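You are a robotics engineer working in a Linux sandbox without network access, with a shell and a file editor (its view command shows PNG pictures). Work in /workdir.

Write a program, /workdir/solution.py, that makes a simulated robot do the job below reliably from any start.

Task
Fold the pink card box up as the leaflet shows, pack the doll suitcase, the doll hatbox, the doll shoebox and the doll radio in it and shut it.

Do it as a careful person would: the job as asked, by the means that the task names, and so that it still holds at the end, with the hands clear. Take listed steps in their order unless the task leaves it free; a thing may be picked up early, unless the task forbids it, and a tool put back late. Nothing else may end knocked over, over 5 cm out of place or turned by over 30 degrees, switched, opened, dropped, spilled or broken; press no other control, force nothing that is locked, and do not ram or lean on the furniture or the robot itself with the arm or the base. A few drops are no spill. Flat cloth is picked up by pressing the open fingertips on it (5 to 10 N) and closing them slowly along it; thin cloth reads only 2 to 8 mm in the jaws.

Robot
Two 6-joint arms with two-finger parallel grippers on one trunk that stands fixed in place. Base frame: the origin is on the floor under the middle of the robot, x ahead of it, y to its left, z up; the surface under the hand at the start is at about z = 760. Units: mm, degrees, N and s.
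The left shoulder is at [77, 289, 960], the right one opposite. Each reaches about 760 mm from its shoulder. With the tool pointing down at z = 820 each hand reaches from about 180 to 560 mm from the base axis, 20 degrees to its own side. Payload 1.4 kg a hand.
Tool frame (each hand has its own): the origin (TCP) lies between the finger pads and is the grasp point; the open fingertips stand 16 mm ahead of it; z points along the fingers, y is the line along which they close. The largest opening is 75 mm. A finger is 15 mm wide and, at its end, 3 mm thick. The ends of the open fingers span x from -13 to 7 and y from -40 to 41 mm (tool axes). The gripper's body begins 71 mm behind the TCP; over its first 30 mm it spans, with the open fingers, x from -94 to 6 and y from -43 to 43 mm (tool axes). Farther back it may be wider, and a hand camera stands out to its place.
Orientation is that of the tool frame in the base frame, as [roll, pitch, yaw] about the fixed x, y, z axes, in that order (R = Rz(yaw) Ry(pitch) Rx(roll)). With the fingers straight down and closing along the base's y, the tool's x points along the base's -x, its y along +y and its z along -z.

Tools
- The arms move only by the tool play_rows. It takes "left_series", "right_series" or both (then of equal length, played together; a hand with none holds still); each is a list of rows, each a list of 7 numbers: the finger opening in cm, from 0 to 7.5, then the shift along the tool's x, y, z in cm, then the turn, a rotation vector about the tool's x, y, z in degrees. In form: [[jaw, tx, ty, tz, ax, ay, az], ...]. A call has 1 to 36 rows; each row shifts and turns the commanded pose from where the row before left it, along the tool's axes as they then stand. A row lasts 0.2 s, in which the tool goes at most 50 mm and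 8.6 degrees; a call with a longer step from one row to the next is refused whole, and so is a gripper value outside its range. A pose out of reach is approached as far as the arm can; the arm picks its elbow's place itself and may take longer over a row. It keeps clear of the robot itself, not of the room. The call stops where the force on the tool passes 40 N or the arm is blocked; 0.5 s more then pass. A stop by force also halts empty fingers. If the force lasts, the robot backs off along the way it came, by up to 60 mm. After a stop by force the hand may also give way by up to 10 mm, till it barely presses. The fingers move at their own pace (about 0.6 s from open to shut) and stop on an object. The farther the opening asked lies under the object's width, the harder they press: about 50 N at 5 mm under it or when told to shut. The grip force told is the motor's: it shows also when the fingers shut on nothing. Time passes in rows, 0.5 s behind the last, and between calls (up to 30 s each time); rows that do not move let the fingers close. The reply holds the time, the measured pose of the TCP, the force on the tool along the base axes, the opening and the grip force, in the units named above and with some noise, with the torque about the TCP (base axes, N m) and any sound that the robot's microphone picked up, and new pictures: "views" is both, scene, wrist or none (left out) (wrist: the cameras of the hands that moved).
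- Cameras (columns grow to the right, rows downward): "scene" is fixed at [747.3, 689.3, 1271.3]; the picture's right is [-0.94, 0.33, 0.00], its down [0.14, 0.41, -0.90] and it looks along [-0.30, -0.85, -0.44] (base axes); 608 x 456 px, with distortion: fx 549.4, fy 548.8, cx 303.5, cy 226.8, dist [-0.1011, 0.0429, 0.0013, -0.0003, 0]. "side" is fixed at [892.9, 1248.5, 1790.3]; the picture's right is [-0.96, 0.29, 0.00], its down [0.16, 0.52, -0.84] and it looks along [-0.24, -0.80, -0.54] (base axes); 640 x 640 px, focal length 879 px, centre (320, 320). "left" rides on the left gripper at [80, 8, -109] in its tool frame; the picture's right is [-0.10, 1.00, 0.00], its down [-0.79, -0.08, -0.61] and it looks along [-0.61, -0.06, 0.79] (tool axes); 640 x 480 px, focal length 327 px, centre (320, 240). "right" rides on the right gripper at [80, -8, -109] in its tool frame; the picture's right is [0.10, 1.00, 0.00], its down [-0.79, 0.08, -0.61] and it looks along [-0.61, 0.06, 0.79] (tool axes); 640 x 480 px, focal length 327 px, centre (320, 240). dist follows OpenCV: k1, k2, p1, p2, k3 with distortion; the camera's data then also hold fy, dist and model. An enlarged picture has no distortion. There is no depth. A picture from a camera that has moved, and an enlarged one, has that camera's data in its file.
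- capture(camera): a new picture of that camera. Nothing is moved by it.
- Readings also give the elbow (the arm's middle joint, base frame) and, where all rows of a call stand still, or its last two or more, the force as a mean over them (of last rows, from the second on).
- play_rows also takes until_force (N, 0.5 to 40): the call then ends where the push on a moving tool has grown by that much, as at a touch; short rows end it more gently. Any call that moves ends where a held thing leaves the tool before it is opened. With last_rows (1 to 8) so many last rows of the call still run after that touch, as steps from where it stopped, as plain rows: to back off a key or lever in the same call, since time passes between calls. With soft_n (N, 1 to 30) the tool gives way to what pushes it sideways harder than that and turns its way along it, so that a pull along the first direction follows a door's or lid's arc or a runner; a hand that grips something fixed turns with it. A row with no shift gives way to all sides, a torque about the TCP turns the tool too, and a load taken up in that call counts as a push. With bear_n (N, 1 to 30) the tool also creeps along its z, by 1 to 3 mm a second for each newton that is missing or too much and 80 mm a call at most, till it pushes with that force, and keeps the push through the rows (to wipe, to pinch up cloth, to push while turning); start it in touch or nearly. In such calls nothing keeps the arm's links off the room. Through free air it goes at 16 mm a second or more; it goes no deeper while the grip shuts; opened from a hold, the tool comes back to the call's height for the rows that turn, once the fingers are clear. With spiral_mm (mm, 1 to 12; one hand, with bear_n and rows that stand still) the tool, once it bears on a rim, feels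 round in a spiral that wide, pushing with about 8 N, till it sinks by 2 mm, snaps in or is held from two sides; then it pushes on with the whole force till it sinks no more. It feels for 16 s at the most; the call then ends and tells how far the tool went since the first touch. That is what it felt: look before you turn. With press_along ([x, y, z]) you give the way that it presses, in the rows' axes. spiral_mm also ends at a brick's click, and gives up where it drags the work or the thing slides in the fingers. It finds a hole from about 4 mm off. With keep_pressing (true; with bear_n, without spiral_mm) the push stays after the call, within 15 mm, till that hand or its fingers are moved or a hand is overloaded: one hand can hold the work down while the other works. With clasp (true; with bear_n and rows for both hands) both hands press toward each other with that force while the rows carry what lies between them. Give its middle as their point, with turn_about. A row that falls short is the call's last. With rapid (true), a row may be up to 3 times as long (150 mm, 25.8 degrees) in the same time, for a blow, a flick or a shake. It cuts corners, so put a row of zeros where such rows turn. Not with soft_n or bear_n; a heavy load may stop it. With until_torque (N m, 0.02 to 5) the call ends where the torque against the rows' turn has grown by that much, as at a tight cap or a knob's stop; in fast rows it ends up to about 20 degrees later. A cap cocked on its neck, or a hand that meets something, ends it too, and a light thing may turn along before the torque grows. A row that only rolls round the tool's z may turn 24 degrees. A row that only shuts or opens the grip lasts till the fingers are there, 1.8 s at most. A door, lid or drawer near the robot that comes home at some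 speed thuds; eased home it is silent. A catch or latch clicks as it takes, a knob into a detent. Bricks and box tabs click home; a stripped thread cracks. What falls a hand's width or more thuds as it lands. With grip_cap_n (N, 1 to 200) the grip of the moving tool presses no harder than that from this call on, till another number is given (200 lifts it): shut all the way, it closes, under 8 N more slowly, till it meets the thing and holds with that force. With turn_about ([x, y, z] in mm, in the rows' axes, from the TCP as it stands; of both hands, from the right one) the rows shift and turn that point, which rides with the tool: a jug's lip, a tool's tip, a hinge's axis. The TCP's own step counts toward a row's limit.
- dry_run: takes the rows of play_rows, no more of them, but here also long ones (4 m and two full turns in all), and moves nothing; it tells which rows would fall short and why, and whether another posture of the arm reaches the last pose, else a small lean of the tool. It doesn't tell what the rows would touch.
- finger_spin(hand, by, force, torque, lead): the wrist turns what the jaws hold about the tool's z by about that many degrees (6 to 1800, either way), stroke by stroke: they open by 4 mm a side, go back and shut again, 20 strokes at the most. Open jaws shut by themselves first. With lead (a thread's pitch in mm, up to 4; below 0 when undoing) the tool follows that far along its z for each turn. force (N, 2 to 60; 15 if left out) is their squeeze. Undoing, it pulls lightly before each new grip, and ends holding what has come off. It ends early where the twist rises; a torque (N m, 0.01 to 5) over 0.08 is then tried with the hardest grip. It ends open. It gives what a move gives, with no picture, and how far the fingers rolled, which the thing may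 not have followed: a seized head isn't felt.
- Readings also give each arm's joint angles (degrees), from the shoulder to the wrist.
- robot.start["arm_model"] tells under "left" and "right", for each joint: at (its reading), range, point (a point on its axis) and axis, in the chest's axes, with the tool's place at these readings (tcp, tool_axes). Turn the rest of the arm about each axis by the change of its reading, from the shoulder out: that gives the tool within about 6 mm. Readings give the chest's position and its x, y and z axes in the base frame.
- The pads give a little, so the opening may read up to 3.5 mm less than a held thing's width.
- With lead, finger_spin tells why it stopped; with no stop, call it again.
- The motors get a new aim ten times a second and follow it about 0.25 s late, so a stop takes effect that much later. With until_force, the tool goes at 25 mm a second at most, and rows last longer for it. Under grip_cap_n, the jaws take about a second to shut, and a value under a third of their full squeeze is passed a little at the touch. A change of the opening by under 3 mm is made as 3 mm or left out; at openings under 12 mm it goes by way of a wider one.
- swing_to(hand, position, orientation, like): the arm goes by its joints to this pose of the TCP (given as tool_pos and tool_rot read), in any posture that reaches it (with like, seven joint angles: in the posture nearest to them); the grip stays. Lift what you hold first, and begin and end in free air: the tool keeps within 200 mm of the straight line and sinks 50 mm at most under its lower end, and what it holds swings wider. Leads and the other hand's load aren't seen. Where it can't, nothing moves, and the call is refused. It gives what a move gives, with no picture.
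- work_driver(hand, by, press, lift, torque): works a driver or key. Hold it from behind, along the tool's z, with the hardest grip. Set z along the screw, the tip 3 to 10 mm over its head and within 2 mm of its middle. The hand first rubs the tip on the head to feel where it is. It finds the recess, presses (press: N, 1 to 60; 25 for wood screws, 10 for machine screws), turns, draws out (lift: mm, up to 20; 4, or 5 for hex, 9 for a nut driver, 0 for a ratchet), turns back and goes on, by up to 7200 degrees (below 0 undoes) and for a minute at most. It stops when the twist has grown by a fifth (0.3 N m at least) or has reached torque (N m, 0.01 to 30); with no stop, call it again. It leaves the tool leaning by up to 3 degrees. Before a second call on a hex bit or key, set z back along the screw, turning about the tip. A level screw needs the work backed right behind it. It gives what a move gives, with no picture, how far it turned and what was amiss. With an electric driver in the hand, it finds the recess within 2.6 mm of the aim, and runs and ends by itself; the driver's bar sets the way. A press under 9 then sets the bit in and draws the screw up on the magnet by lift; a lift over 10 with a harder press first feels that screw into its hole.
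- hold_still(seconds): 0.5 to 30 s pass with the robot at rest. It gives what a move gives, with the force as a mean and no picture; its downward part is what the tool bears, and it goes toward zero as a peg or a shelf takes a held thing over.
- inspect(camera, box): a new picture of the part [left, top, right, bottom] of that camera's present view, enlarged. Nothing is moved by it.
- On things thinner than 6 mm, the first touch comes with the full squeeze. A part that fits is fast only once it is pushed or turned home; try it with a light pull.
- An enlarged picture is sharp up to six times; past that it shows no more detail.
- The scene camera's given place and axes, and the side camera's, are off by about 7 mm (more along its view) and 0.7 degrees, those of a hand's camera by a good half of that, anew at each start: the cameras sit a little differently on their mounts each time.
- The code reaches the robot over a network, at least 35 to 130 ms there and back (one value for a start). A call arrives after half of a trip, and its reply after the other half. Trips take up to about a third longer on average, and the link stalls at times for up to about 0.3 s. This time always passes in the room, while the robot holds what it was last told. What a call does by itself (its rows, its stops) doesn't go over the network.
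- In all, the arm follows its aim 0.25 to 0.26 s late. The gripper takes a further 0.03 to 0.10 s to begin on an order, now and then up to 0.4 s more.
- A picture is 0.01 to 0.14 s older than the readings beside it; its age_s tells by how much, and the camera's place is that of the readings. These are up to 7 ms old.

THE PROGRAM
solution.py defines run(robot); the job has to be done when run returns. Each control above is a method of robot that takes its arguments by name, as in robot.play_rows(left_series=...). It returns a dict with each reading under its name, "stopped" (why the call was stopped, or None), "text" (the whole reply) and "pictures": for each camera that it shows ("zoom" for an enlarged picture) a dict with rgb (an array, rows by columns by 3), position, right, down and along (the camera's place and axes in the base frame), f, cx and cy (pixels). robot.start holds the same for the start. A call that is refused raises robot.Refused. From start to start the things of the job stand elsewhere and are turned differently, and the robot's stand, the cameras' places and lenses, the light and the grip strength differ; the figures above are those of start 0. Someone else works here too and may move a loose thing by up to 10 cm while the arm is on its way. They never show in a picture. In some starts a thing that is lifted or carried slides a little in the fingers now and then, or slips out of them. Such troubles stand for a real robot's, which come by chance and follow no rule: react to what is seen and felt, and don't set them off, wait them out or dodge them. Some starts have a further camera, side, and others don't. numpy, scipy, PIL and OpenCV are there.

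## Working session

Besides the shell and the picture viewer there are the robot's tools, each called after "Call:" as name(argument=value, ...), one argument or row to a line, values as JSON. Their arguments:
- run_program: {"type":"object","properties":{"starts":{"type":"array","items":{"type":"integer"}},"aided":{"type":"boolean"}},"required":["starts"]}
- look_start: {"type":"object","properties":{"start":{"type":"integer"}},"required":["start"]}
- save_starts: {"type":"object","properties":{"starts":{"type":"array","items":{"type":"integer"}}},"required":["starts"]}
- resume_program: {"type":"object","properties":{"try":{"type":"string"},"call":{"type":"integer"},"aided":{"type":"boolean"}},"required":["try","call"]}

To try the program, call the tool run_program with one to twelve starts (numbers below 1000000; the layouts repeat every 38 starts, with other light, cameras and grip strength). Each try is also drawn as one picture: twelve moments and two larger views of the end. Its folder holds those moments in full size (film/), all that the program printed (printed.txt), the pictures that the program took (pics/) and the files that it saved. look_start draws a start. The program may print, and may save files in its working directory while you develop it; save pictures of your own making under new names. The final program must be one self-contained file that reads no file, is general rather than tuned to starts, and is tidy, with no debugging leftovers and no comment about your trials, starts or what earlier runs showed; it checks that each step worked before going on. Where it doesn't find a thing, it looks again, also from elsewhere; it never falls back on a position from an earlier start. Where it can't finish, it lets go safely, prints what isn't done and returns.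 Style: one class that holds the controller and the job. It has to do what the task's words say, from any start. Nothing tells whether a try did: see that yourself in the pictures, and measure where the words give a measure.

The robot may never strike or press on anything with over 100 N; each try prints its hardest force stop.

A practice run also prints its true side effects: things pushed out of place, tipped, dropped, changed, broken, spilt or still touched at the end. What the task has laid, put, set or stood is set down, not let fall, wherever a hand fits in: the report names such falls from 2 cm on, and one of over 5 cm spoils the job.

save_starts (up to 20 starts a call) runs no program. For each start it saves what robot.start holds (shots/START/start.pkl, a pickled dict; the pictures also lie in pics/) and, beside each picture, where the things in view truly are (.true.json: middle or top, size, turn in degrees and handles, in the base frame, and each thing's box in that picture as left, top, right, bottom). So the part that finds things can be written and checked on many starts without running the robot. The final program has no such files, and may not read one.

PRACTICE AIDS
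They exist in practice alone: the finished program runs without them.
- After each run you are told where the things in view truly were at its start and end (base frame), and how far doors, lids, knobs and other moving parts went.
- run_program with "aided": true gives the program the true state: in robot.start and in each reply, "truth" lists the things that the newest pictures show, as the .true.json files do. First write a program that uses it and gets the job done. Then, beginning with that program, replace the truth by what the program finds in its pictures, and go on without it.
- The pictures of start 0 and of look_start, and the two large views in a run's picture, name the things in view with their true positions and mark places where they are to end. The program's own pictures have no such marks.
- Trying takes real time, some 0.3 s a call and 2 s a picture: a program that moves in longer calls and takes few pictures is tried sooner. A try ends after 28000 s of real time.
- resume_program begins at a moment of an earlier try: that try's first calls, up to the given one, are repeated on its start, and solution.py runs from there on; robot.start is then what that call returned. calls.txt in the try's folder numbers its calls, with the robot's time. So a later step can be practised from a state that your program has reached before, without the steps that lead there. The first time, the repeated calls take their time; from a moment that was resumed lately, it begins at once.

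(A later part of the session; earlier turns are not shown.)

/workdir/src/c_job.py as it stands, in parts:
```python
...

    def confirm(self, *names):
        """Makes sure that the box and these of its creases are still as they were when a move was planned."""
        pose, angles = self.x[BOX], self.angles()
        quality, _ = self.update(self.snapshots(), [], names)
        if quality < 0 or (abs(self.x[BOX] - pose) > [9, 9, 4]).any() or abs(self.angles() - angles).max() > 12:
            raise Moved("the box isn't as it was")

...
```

View /workdir/m1.png

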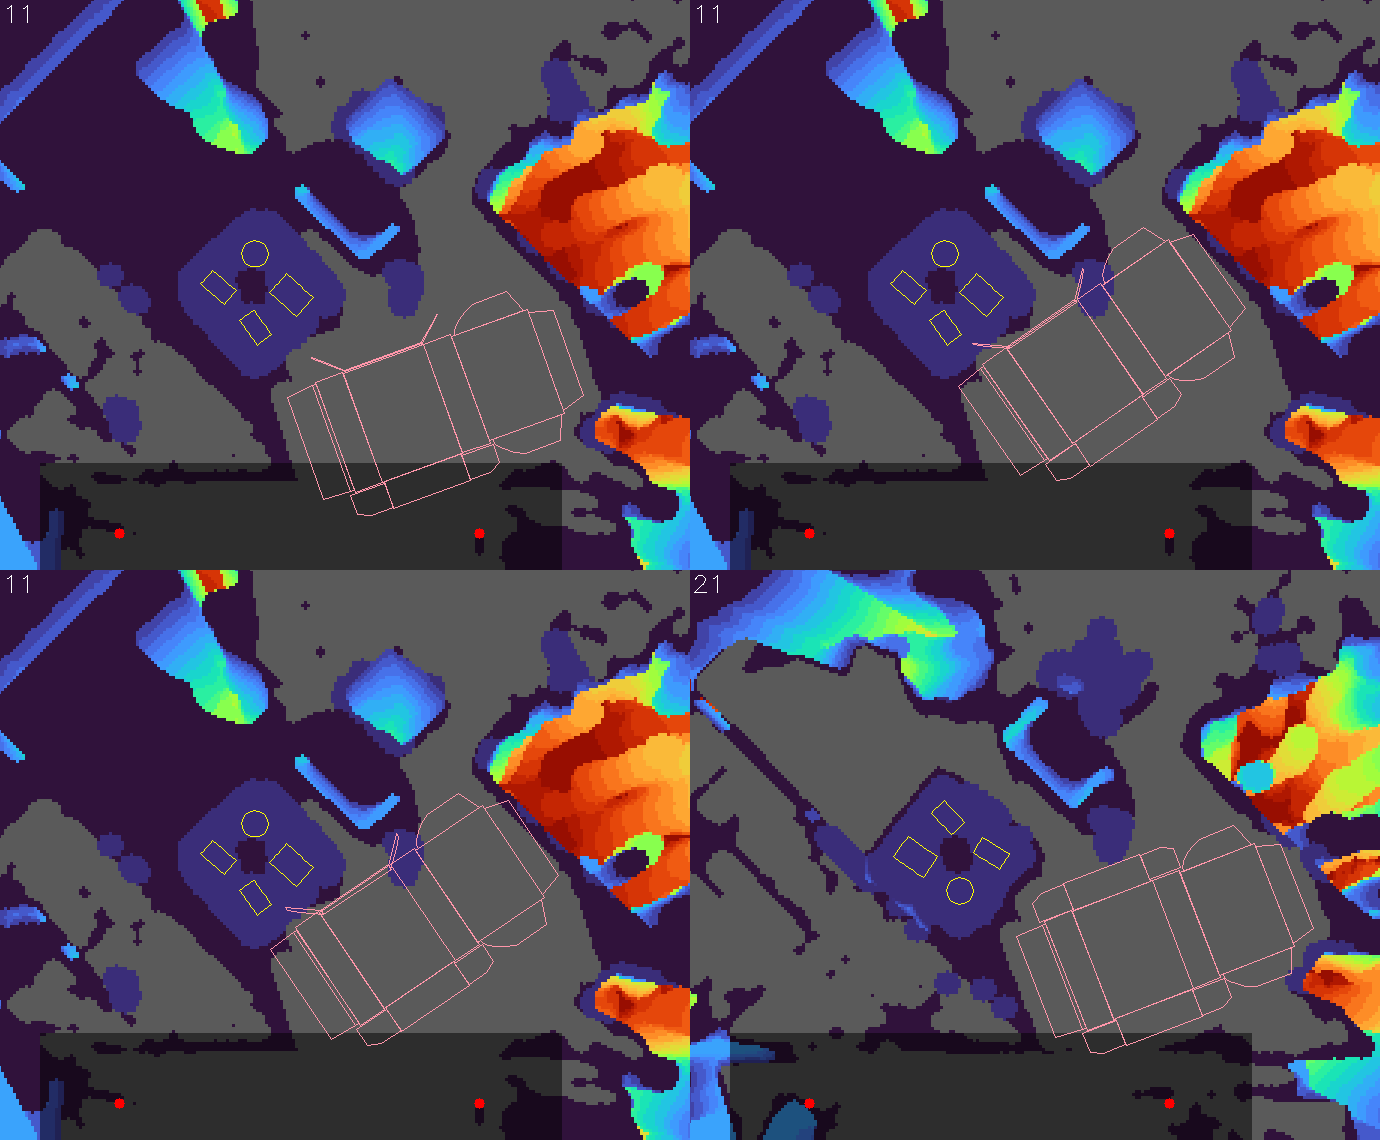

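View /workdir/runs/081_start87/film.png

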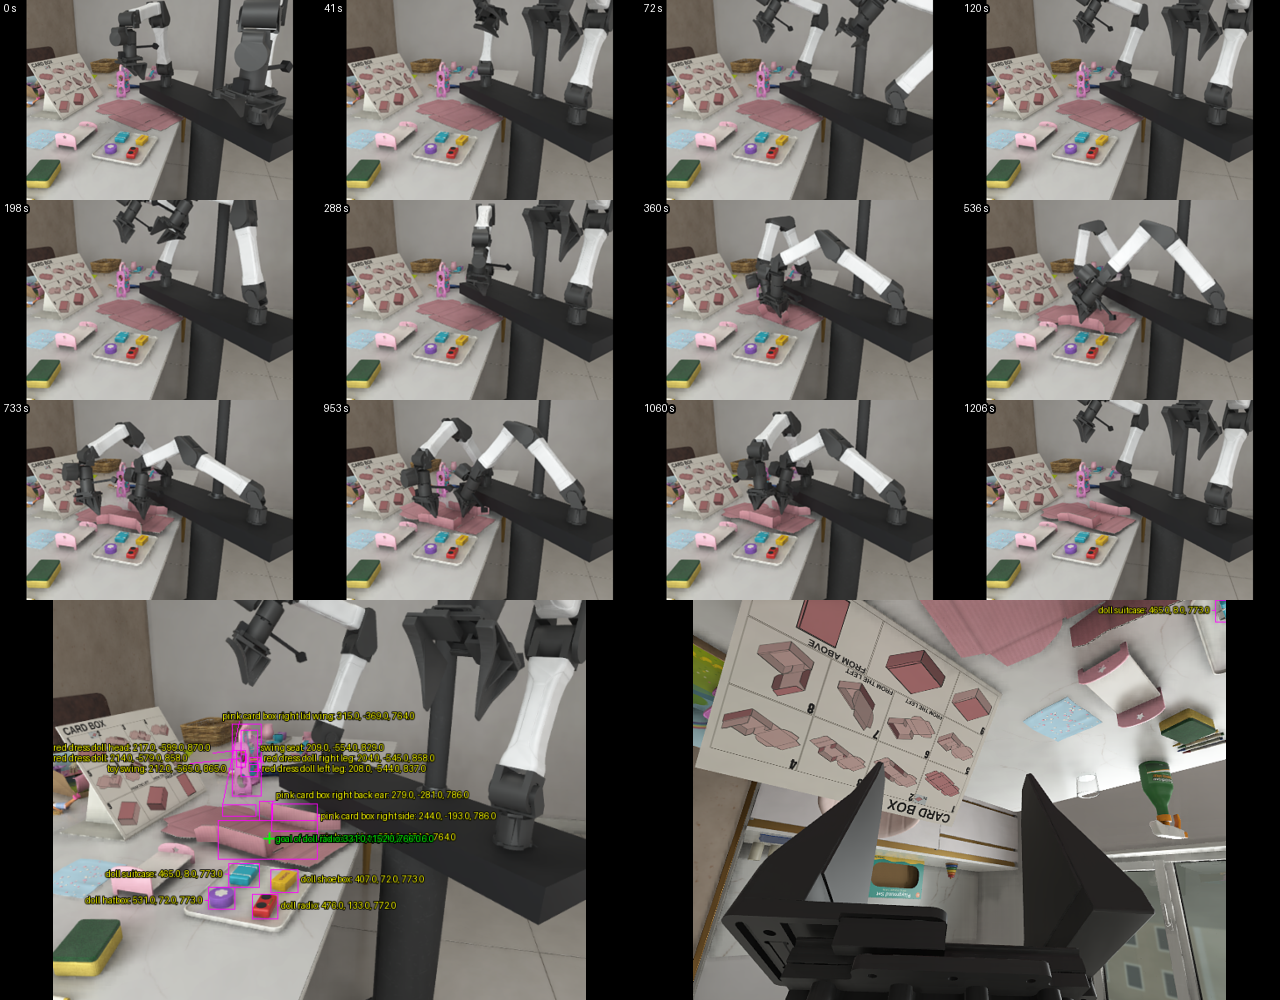

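```bash
cd /workdir; cat /tmp/rg.txt | tail -40; pgrep -af python | head; wc -l src/*.py | tail -50 | grep -E "a_geom|b_core|c_job|d_dev"; free -m
```

```text
080_start39/look092 shut_lid q33 lid:102/65  | q34  
080_start39/look093 shut_lid q37 back:50/83  | q38 back:50/83 
080_start39/look099 break_back q41 lid:11/23  | q41 lid:10/23 ?
080_start39/look100 break_back q35   | q35  
080_start39/look104 advance q30   | q30  
080_start39/look107 shut_lid q24  ? | q24  ?
080_start39/look109 shut_lid q39   | q38  
080_start39/look110 shut_lid q33   | q33  
080_start40/look008 arrange q50   | q50  
080_start40/look020 fold_ear q54   | q54  
080_start40/look032 arrange q45   | q45  
080_start40/look033 slide q48   | q47  
080_start40/look047 break_back q40  ? | q40  ?
080_start40/look048 break_back q41   | q42  
080_start40/look050 carry q27   | q27  
080_start40/look059 shut_lid q35 flap:59/94 ? | q35 flap:59/94 ?
080_start40/look061 shut_lid q46   | q45  
080_start40/look062 shut_lid q39   | q39  
080_start42/look001 arrange q46   | q54  
080_start42/look002 set_ajar q33   | q48  
080_start42/look019 fold_ear q52   | q52  
080_start42/look030 set_ajar q45   | q48  
080_start42/look032 slide q35   | q42  
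080_start42/look042 slide q43 wingL:59/96  | q45  
080_start42/look046 break_back q34 flap:73/55  | q42  
080_start42/look056 shut_lid q41   | q41  
080_start42/look057 shut_lid q45 flap:66/94  | q45 flap:66/94 
080_start42/look062 work q45  ? | q45  ?
080_start42/look063 work q44  ? | q45  ?
080_start42/look064 work q45   | q47  
080_start43/look009 fold_flat q47 sideL:97/82 rearL:-0/-42 ? | q47 sideL:97/82 rearL:-0/-42 ?
080_start43/look015 fold_ear q52 rearR:90/69 ? | q52 rearR:90/69 ?
080_start43/look032 arrange q50   | q50  
080_start43/look045 fold_flat q40 flap:101/72 ? | q40 flap:101/72 ?
080_start43/look050 break_back q47   | q47  
080_start43/look054 carry q44   | q44  
080_start43/look059 shut_lid q36  ? | q36  ?
080_start43/look061 shut_lid q52   | q52  
080_start43/look062 shut_lid q52   | q52  
080_start43/look063 shut_lid q43  ? | q44  ?
   591 src/a_geom.py
   884 src/b_core.py
  1058 src/c_job.py
   134 src/d_dev.py
               total        used        free      shared  buff/cache   available
Mem:            3984         636        2975          13         618        3348
Swap:              0           0           0
```

```bash
cd /workdir/src; grep -n "    def \|^def \|^class " a_geom.py b_core.py c_job.py d_dev.py | awk -F: '{printf "%s:%s %s\n",$1,$2,$3}' | sed 's/    def //; s/(self, */(/; s/(self)/()/' | cut -c1-110
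```

```text
a_geom.py:22 def turn(vector)
a_geom.py:28 def about(axis, angle)
a_geom.py:34 def turn_of(matrix)
a_geom.py:38 def apply(matrix, vector)
a_geom.py:42 def unit(vector)
a_geom.py:46 def sin(angle)
a_geom.py:50 def cos(angle)
a_geom.py:54 def atan2(y, x)
a_geom.py:58 def acos(value)
a_geom.py:62 def varied(move, **changes)
a_geom.py:66 def variant(move, number)
a_geom.py:87 def arm_foot(hand)
a_geom.py:91 def chain(hand, q)
a_geom.py:107 def forward(hand, q)
a_geom.py:111 def inverse(hand, place, axes)
a_geom.py:130 def jacobian(hand, q, point)
a_geom.py:136 def shift_by(hand, q, change)
a_geom.py:141 def joint_room(q)
a_geom.py:145 def finger_points(side, opening)
a_geom.py:152 def finger_tip(side, opening)
a_geom.py:157 def hand_balls(opening)
a_geom.py:173 def link_balls(points, directions, side)
a_geom.py:182 def foremost(axes, direction)
a_geom.py:198 def box_panels()
a_geom.py:200 mirror(outline)
a_geom.py:203 both(half)
a_geom.py:252 def carriers(name)
a_geom.py:260 def panel_frames(angles)
a_geom.py:270 def edge_samples(step=4)
a_geom.py:291 def outside(name, flat)
a_geom.py:299 def card_samples(step=18)
a_geom.py:312 def card_points(frames)
a_geom.py:317 def tilted(frames, angle)
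a_geom.py:323 def panel_gap(frames, name, points)
a_geom.py:331 def card_between(frames, eye, points, own, upto=.995)
a_geom.py:352 def item_outline(name)
a_geom.py:360 def item_points(name, pose)
a_geom.py:375 def cells(points)
a_geom.py:380 def inside(mask)
a_geom.py:385 def distance_field(heights)
a_geom.py:398 def in_room(poses, points)
a_geom.py:404 def at_poses(measure, poses, points)
a_geom.py:411 def project(picture, points)
a_geom.py:422 def told_camera(picture)
a_geom.py:427 def white_of(image)
a_geom.py:434 def card_colour(image)
a_geom.py:441 def tint(image, hue, card)
a_geom.py:447 def disc(radius)
a_geom.py:451 def grown(mask, *radii)
a_geom.py:459 def lookup(view, image, points)
a_geom.py:466 def silhouette(view, points, parts, shrink=1)
a_geom.py:476 def weighed(view, votes, place, shrink)
a_geom.py:484 def cover(views, points, parts)
a_geom.py:488 def matches(views, masks)
a_geom.py:495 def climb(score, start, steps, halvings)
a_geom.py:508 def sample(image, pixels)
a_geom.py:513 def edge_pixels(picture, axes, eye, frames, rows, free)
a_geom.py:516 pixel(places)
a_geom.py:539 def card_edges(image, slack)
a_geom.py:552 def edge_strength(edges, pixels, across)
a_geom.py:558 def support(views, poses, angles, panels)
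a_geom.py:571 def fingertip(grey, guess, reach=30)
b_core.py:13 class GivenUp(Exception)
b_core.py:17 class Trouble(Exception)
b_core.py:21 class OutOfReach(Trouble)
b_core.py:25 class Stopped(Trouble)
b_core.py:29 class Moved(Trouble)
b_core.py:33 class BoxJob
b_core.py:34 __init__(robot)
b_core.py:52 reading(hand)
b_core.py:55 opening(hand)
b_core.py:58 angle(name)
b_core.py:61 angles(**changes)
b_core.py:67 shape(anchor='base', **changes)
b_core.py:74 supposing(pose=None, **creases)
b_core.py:82 box_frame(x=None)
b_core.py:86 arm_frame(hand, x=None)
b_core.py:94 tool(hand, q=None, x=None)
b_core.py:101 point(hand, tip)
b_core.py:106 joints(hand, place, tool)
b_core.py:113 mount(hand, x)
b_core.py:117 camera(picture, x)
b_core.py:127 arm_balls(hand, q, opening)
b_core.py:137 shoot(name, box=None)
b_core.py:142 develop(name, picture)
b_core.py:150 arm_mask(picture, x)
b_core.py:170 view(picture)
b_core.py:177 card_cover(views, pose, angles)
b_core.py:180 find_box(pictures)
b_core.py:195 settle(poses, pictures)
b_core.py:212 find_items(names, pictures)
b_core.py:223 screened(view, place)
b_core.py:230 fit_item(name, views, pose, reach=45)
b_core.py:249     score(place)
b_core.py:259 find_wires(pictures)
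b_core.py:269 map_room(pictures, wires)
b_core.py:300 edge_marks(picture, x, reach, mask)
b_core.py:323 edge_misses(picture, x, marks)
b_core.py:330     miss(p)
b_core.py:348 fit(picture, x, reaches, mask)
b_core.py:364 guesses(picture, mask, count)
b_core.py:375 study(picture, guesses=0)
b_core.py:389 study_fingers(hand, pictures)
b_core.py:394         pixel(x)
b_core.py:402 measure(miss, free, spread)
b_core.py:415 forget(which, spread)
b_core.py:419 doubt(which, spread)
b_core.py:424 card_gaps(centres, radii, frames, skip)
b_core.py:438 item_gap(name, points)
b_core.py:445 room_gaps(points)
b_core.py:450 gaps(hand, q, opening, frames=None, skip=(), other=None)
b_core.py:469 apart(hand, q, opening, other_q, other_opening)
b_core.py:477 beam_gap(hand, q)
b_core.py:483 clearance(hand, q, opening, **options)
b_core.py:486 raised(hand, q, opening, other)
b_core.py:494 way_between(hand, start, end, opening, margin, other, tries)
b_core.py:496     free(a, b)
b_core.py:523 rows(hand, goals, jaws, extra)
b_core.py:538 play(hand, goals, jaws, extra=0., resumes=3)
b_core.py:559 send(hand, rows, **options)
b_core.py:568 heed_stop()
b_core.py:575 stay(hand)
b_core.py:580 clamp(hand, jaw, force=200)
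b_core.py:587 travel(hand, way, jaw)
b_core.py:604 aim_anew(hand)
b_core.py:615 push(hand, q, force, tip=(0, 0, 15))
b_core.py:621 follow(hand, places, axes=None, jaws=None, forces=0., tip=(0, 0, 15), step=4)
b_core.py:640 leans(most=60, count=6000)
b_core.py:648 lookouts(hand, low, high, steep, count=60000)
b_core.py:659 in_sight(axes, eyes, points)
b_core.py:664 outlooks(count)
b_core.py:683 survey(count)
b_core.py:686 tiles(name)
b_core.py:694 calibrate(hand, count=4)
b_core.py:706 look_around()
b_core.py:730 card_shown(picture)
b_core.py:734 close_up(name)
b_core.py:743 edge_view(picture)
b_core.py:756 locate(views, panels)
b_core.py:770 scan(views, names, inertia)
b_core.py:800 update(pictures, names, others)
b_core.py:817 idle_hands()
b_core.py:821 snapshots()
b_core.py:825 vantage(names, pictures)
b_core.py:854 guess_lid(pictures)
b_core.py:861 look(**expected)
c_job.py:4 options(hand, move, count)
c_job.py:40 pins(region)
c_job.py:50 holds(move)
c_job.py:60 card_clear(poses, move)
c_job.py:66 choose(moves)
c_job.py:69     helps(hand, k)
c_job.py:74     sequels(hand, k)
c_job.py:99 side_by_side(hand, move, q, held_q, merit, least)
c_job.py:114 arrange(moves)
c_job.py:134 confirm(*names)
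c_job.py:141 bring(ends, margin=10)
c_job.py:163 pin(hold, press)
c_job.py:175 unpin()
c_job.py:183 upright(across, lean, pitch=35, count=1500)
c_job.py:192 edge_stroke(name, top, press=0, back=30, lean=6)
c_job.py:213 lift_edge(hand, move)
c_job.py:228 squash(hand, move)
c_job.py:240 fold_flat(moves, _)
c_job.py:261 lead(hand, places, forces, tip, jaws=None, offset=0)
c_job.py:274 grip(name, shapes, slant=55, opening=36, pivot=False, count=2500, **more)
c_job.py:289 take(hand, move, force=200)
c_job.py:293 let_go(hand, opening=36, way=45)
c_job.py:298 ajar_moves(name, tries)
c_job.py:313 tip(hand, move)
c_job.py:320 set_ajar(moves, _)
c_job.py:326 touching(name, spots, shapes, axes, side=0)
c_job.py:340 ear_move(name)
c_job.py:364 fold_ear(moves, _)
c_job.py:373 steer(hand, move, keys)
c_job.py:384 roll_move()
c_job.py:420 roll_front(moves, _)
c_job.py:434 seat_tabs(hand, seat)
c_job.py:457 tab_move()
c_job.py:466 prods(axes, direction, least, best)
c_job.py:476 back_moves(top=88)
c_job.py:482 break_back(moves, _)
c_job.py:491 on_panel(name, y, gap=0., **creases)
c_job.py:496 lid_move()
c_job.py:521 tuck_move(lid)
c_job.py:537 stand(hand, move, key, force)
c_job.py:544 step_on(hand, move)
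c_job.py:559 lid_seen()
c_job.py:564 tuck_flap(hand, move)
c_job.py:591 shut_lid(moves, _)
c_job.py:617 leave_lid(hand)
c_job.py:624 press_move()
c_job.py:631 press_lid(moves, _)
c_job.py:638 item_frame(name)
c_job.py:643 put(name, foot, yaw)
c_job.py:647 packed(name)
c_job.py:652 picks(name, count=4000)
c_job.py:667 lays(name, feet, yaws, merit, touch, count=1500)
c_job.py:681 rake_moves(name)
c_job.py:694 rake(moves)
c_job.py:708 pack_moves(name, count=6000)
c_job.py:722 spot(name, hand)
c_job.py:731 seek(name)
c_job.py:739 carry(moves)
c_job.py:744     pick()
c_job.py:748     holding()
c_job.py:751     set_down(places, axes)
c_job.py:797 wall_grips(shapes)
c_job.py:801 within_reach(poses, moves, count=90)
c_job.py:825 chances(poses, moves)
c_job.py:827     chance(*moves, count=90)
c_job.py:830     with_help(move)
c_job.py:839 ways(stride, tilt)
c_job.py:864 make_room(groups)
c_job.py:877 best_place(groups, poses, cost, lift)
c_job.py:901 steps_in_reach(groups)
c_job.py:912 can(step)
c_job.py:919 way_back(cost, node)
c_job.py:927 shift_box(pose)
c_job.py:934 slide(poses, tilt)
c_job.py:940         grips(count)
c_job.py:964 steps()
c_job.py:966     task(name, done, moves, action, needs=None, **after)
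c_job.py:969     fold(name, least, rest, moves, action, title='', **more)
c_job.py:970         done()
c_job.py:977     ajar(name)
c_job.py:980     pack(name)
c_job.py:998 advance(groups)
c_job.py:1014 withdraw()
c_job.py:1026 work()
c_job.py:1028     to_do()
d_dev.py:11 def slim(p)
d_dev.py:15 class Spy
d_dev.py:16 __init__(robot, job)
d_dev.py:19 __getattr__(name)
d_dev.py:20     call(**k)
d_dev.py:31 class Dev(BoxJob)
d_dev.py:34 __init__(robot)
d_dev.py:39 say(*a, loud=False)
d_dev.py:43 trace(*a)
d_dev.py:46 take_truth(reply)
d_dev.py:50 ta()
d_dev.py:59 tb()
d_dev.py:62 true_angles()
d_dev.py:65 status(hand, tag='', tip=(0, 0, 15))
d_dev.py:70 follow(hand, places, axes=None, jaws=None, forces=0., tip=(0, 0, 15), step=4)
d_dev.py:75 choose(moves)
d_dev.py:81 update(pictures, names, others)
d_dev.py:92 fit_item(name, views, pose, reach=45)
d_dev.py:99 settle(poses, pictures)
d_dev.py:107 slide(poses, tilt)
d_dev.py:110 advance(groups)
d_dev.py:117 save(name)
d_dev.py:124 vantage(names, pictures)
d_dev.py:127 load(folder, call)
d_dev.py:131 go()
```

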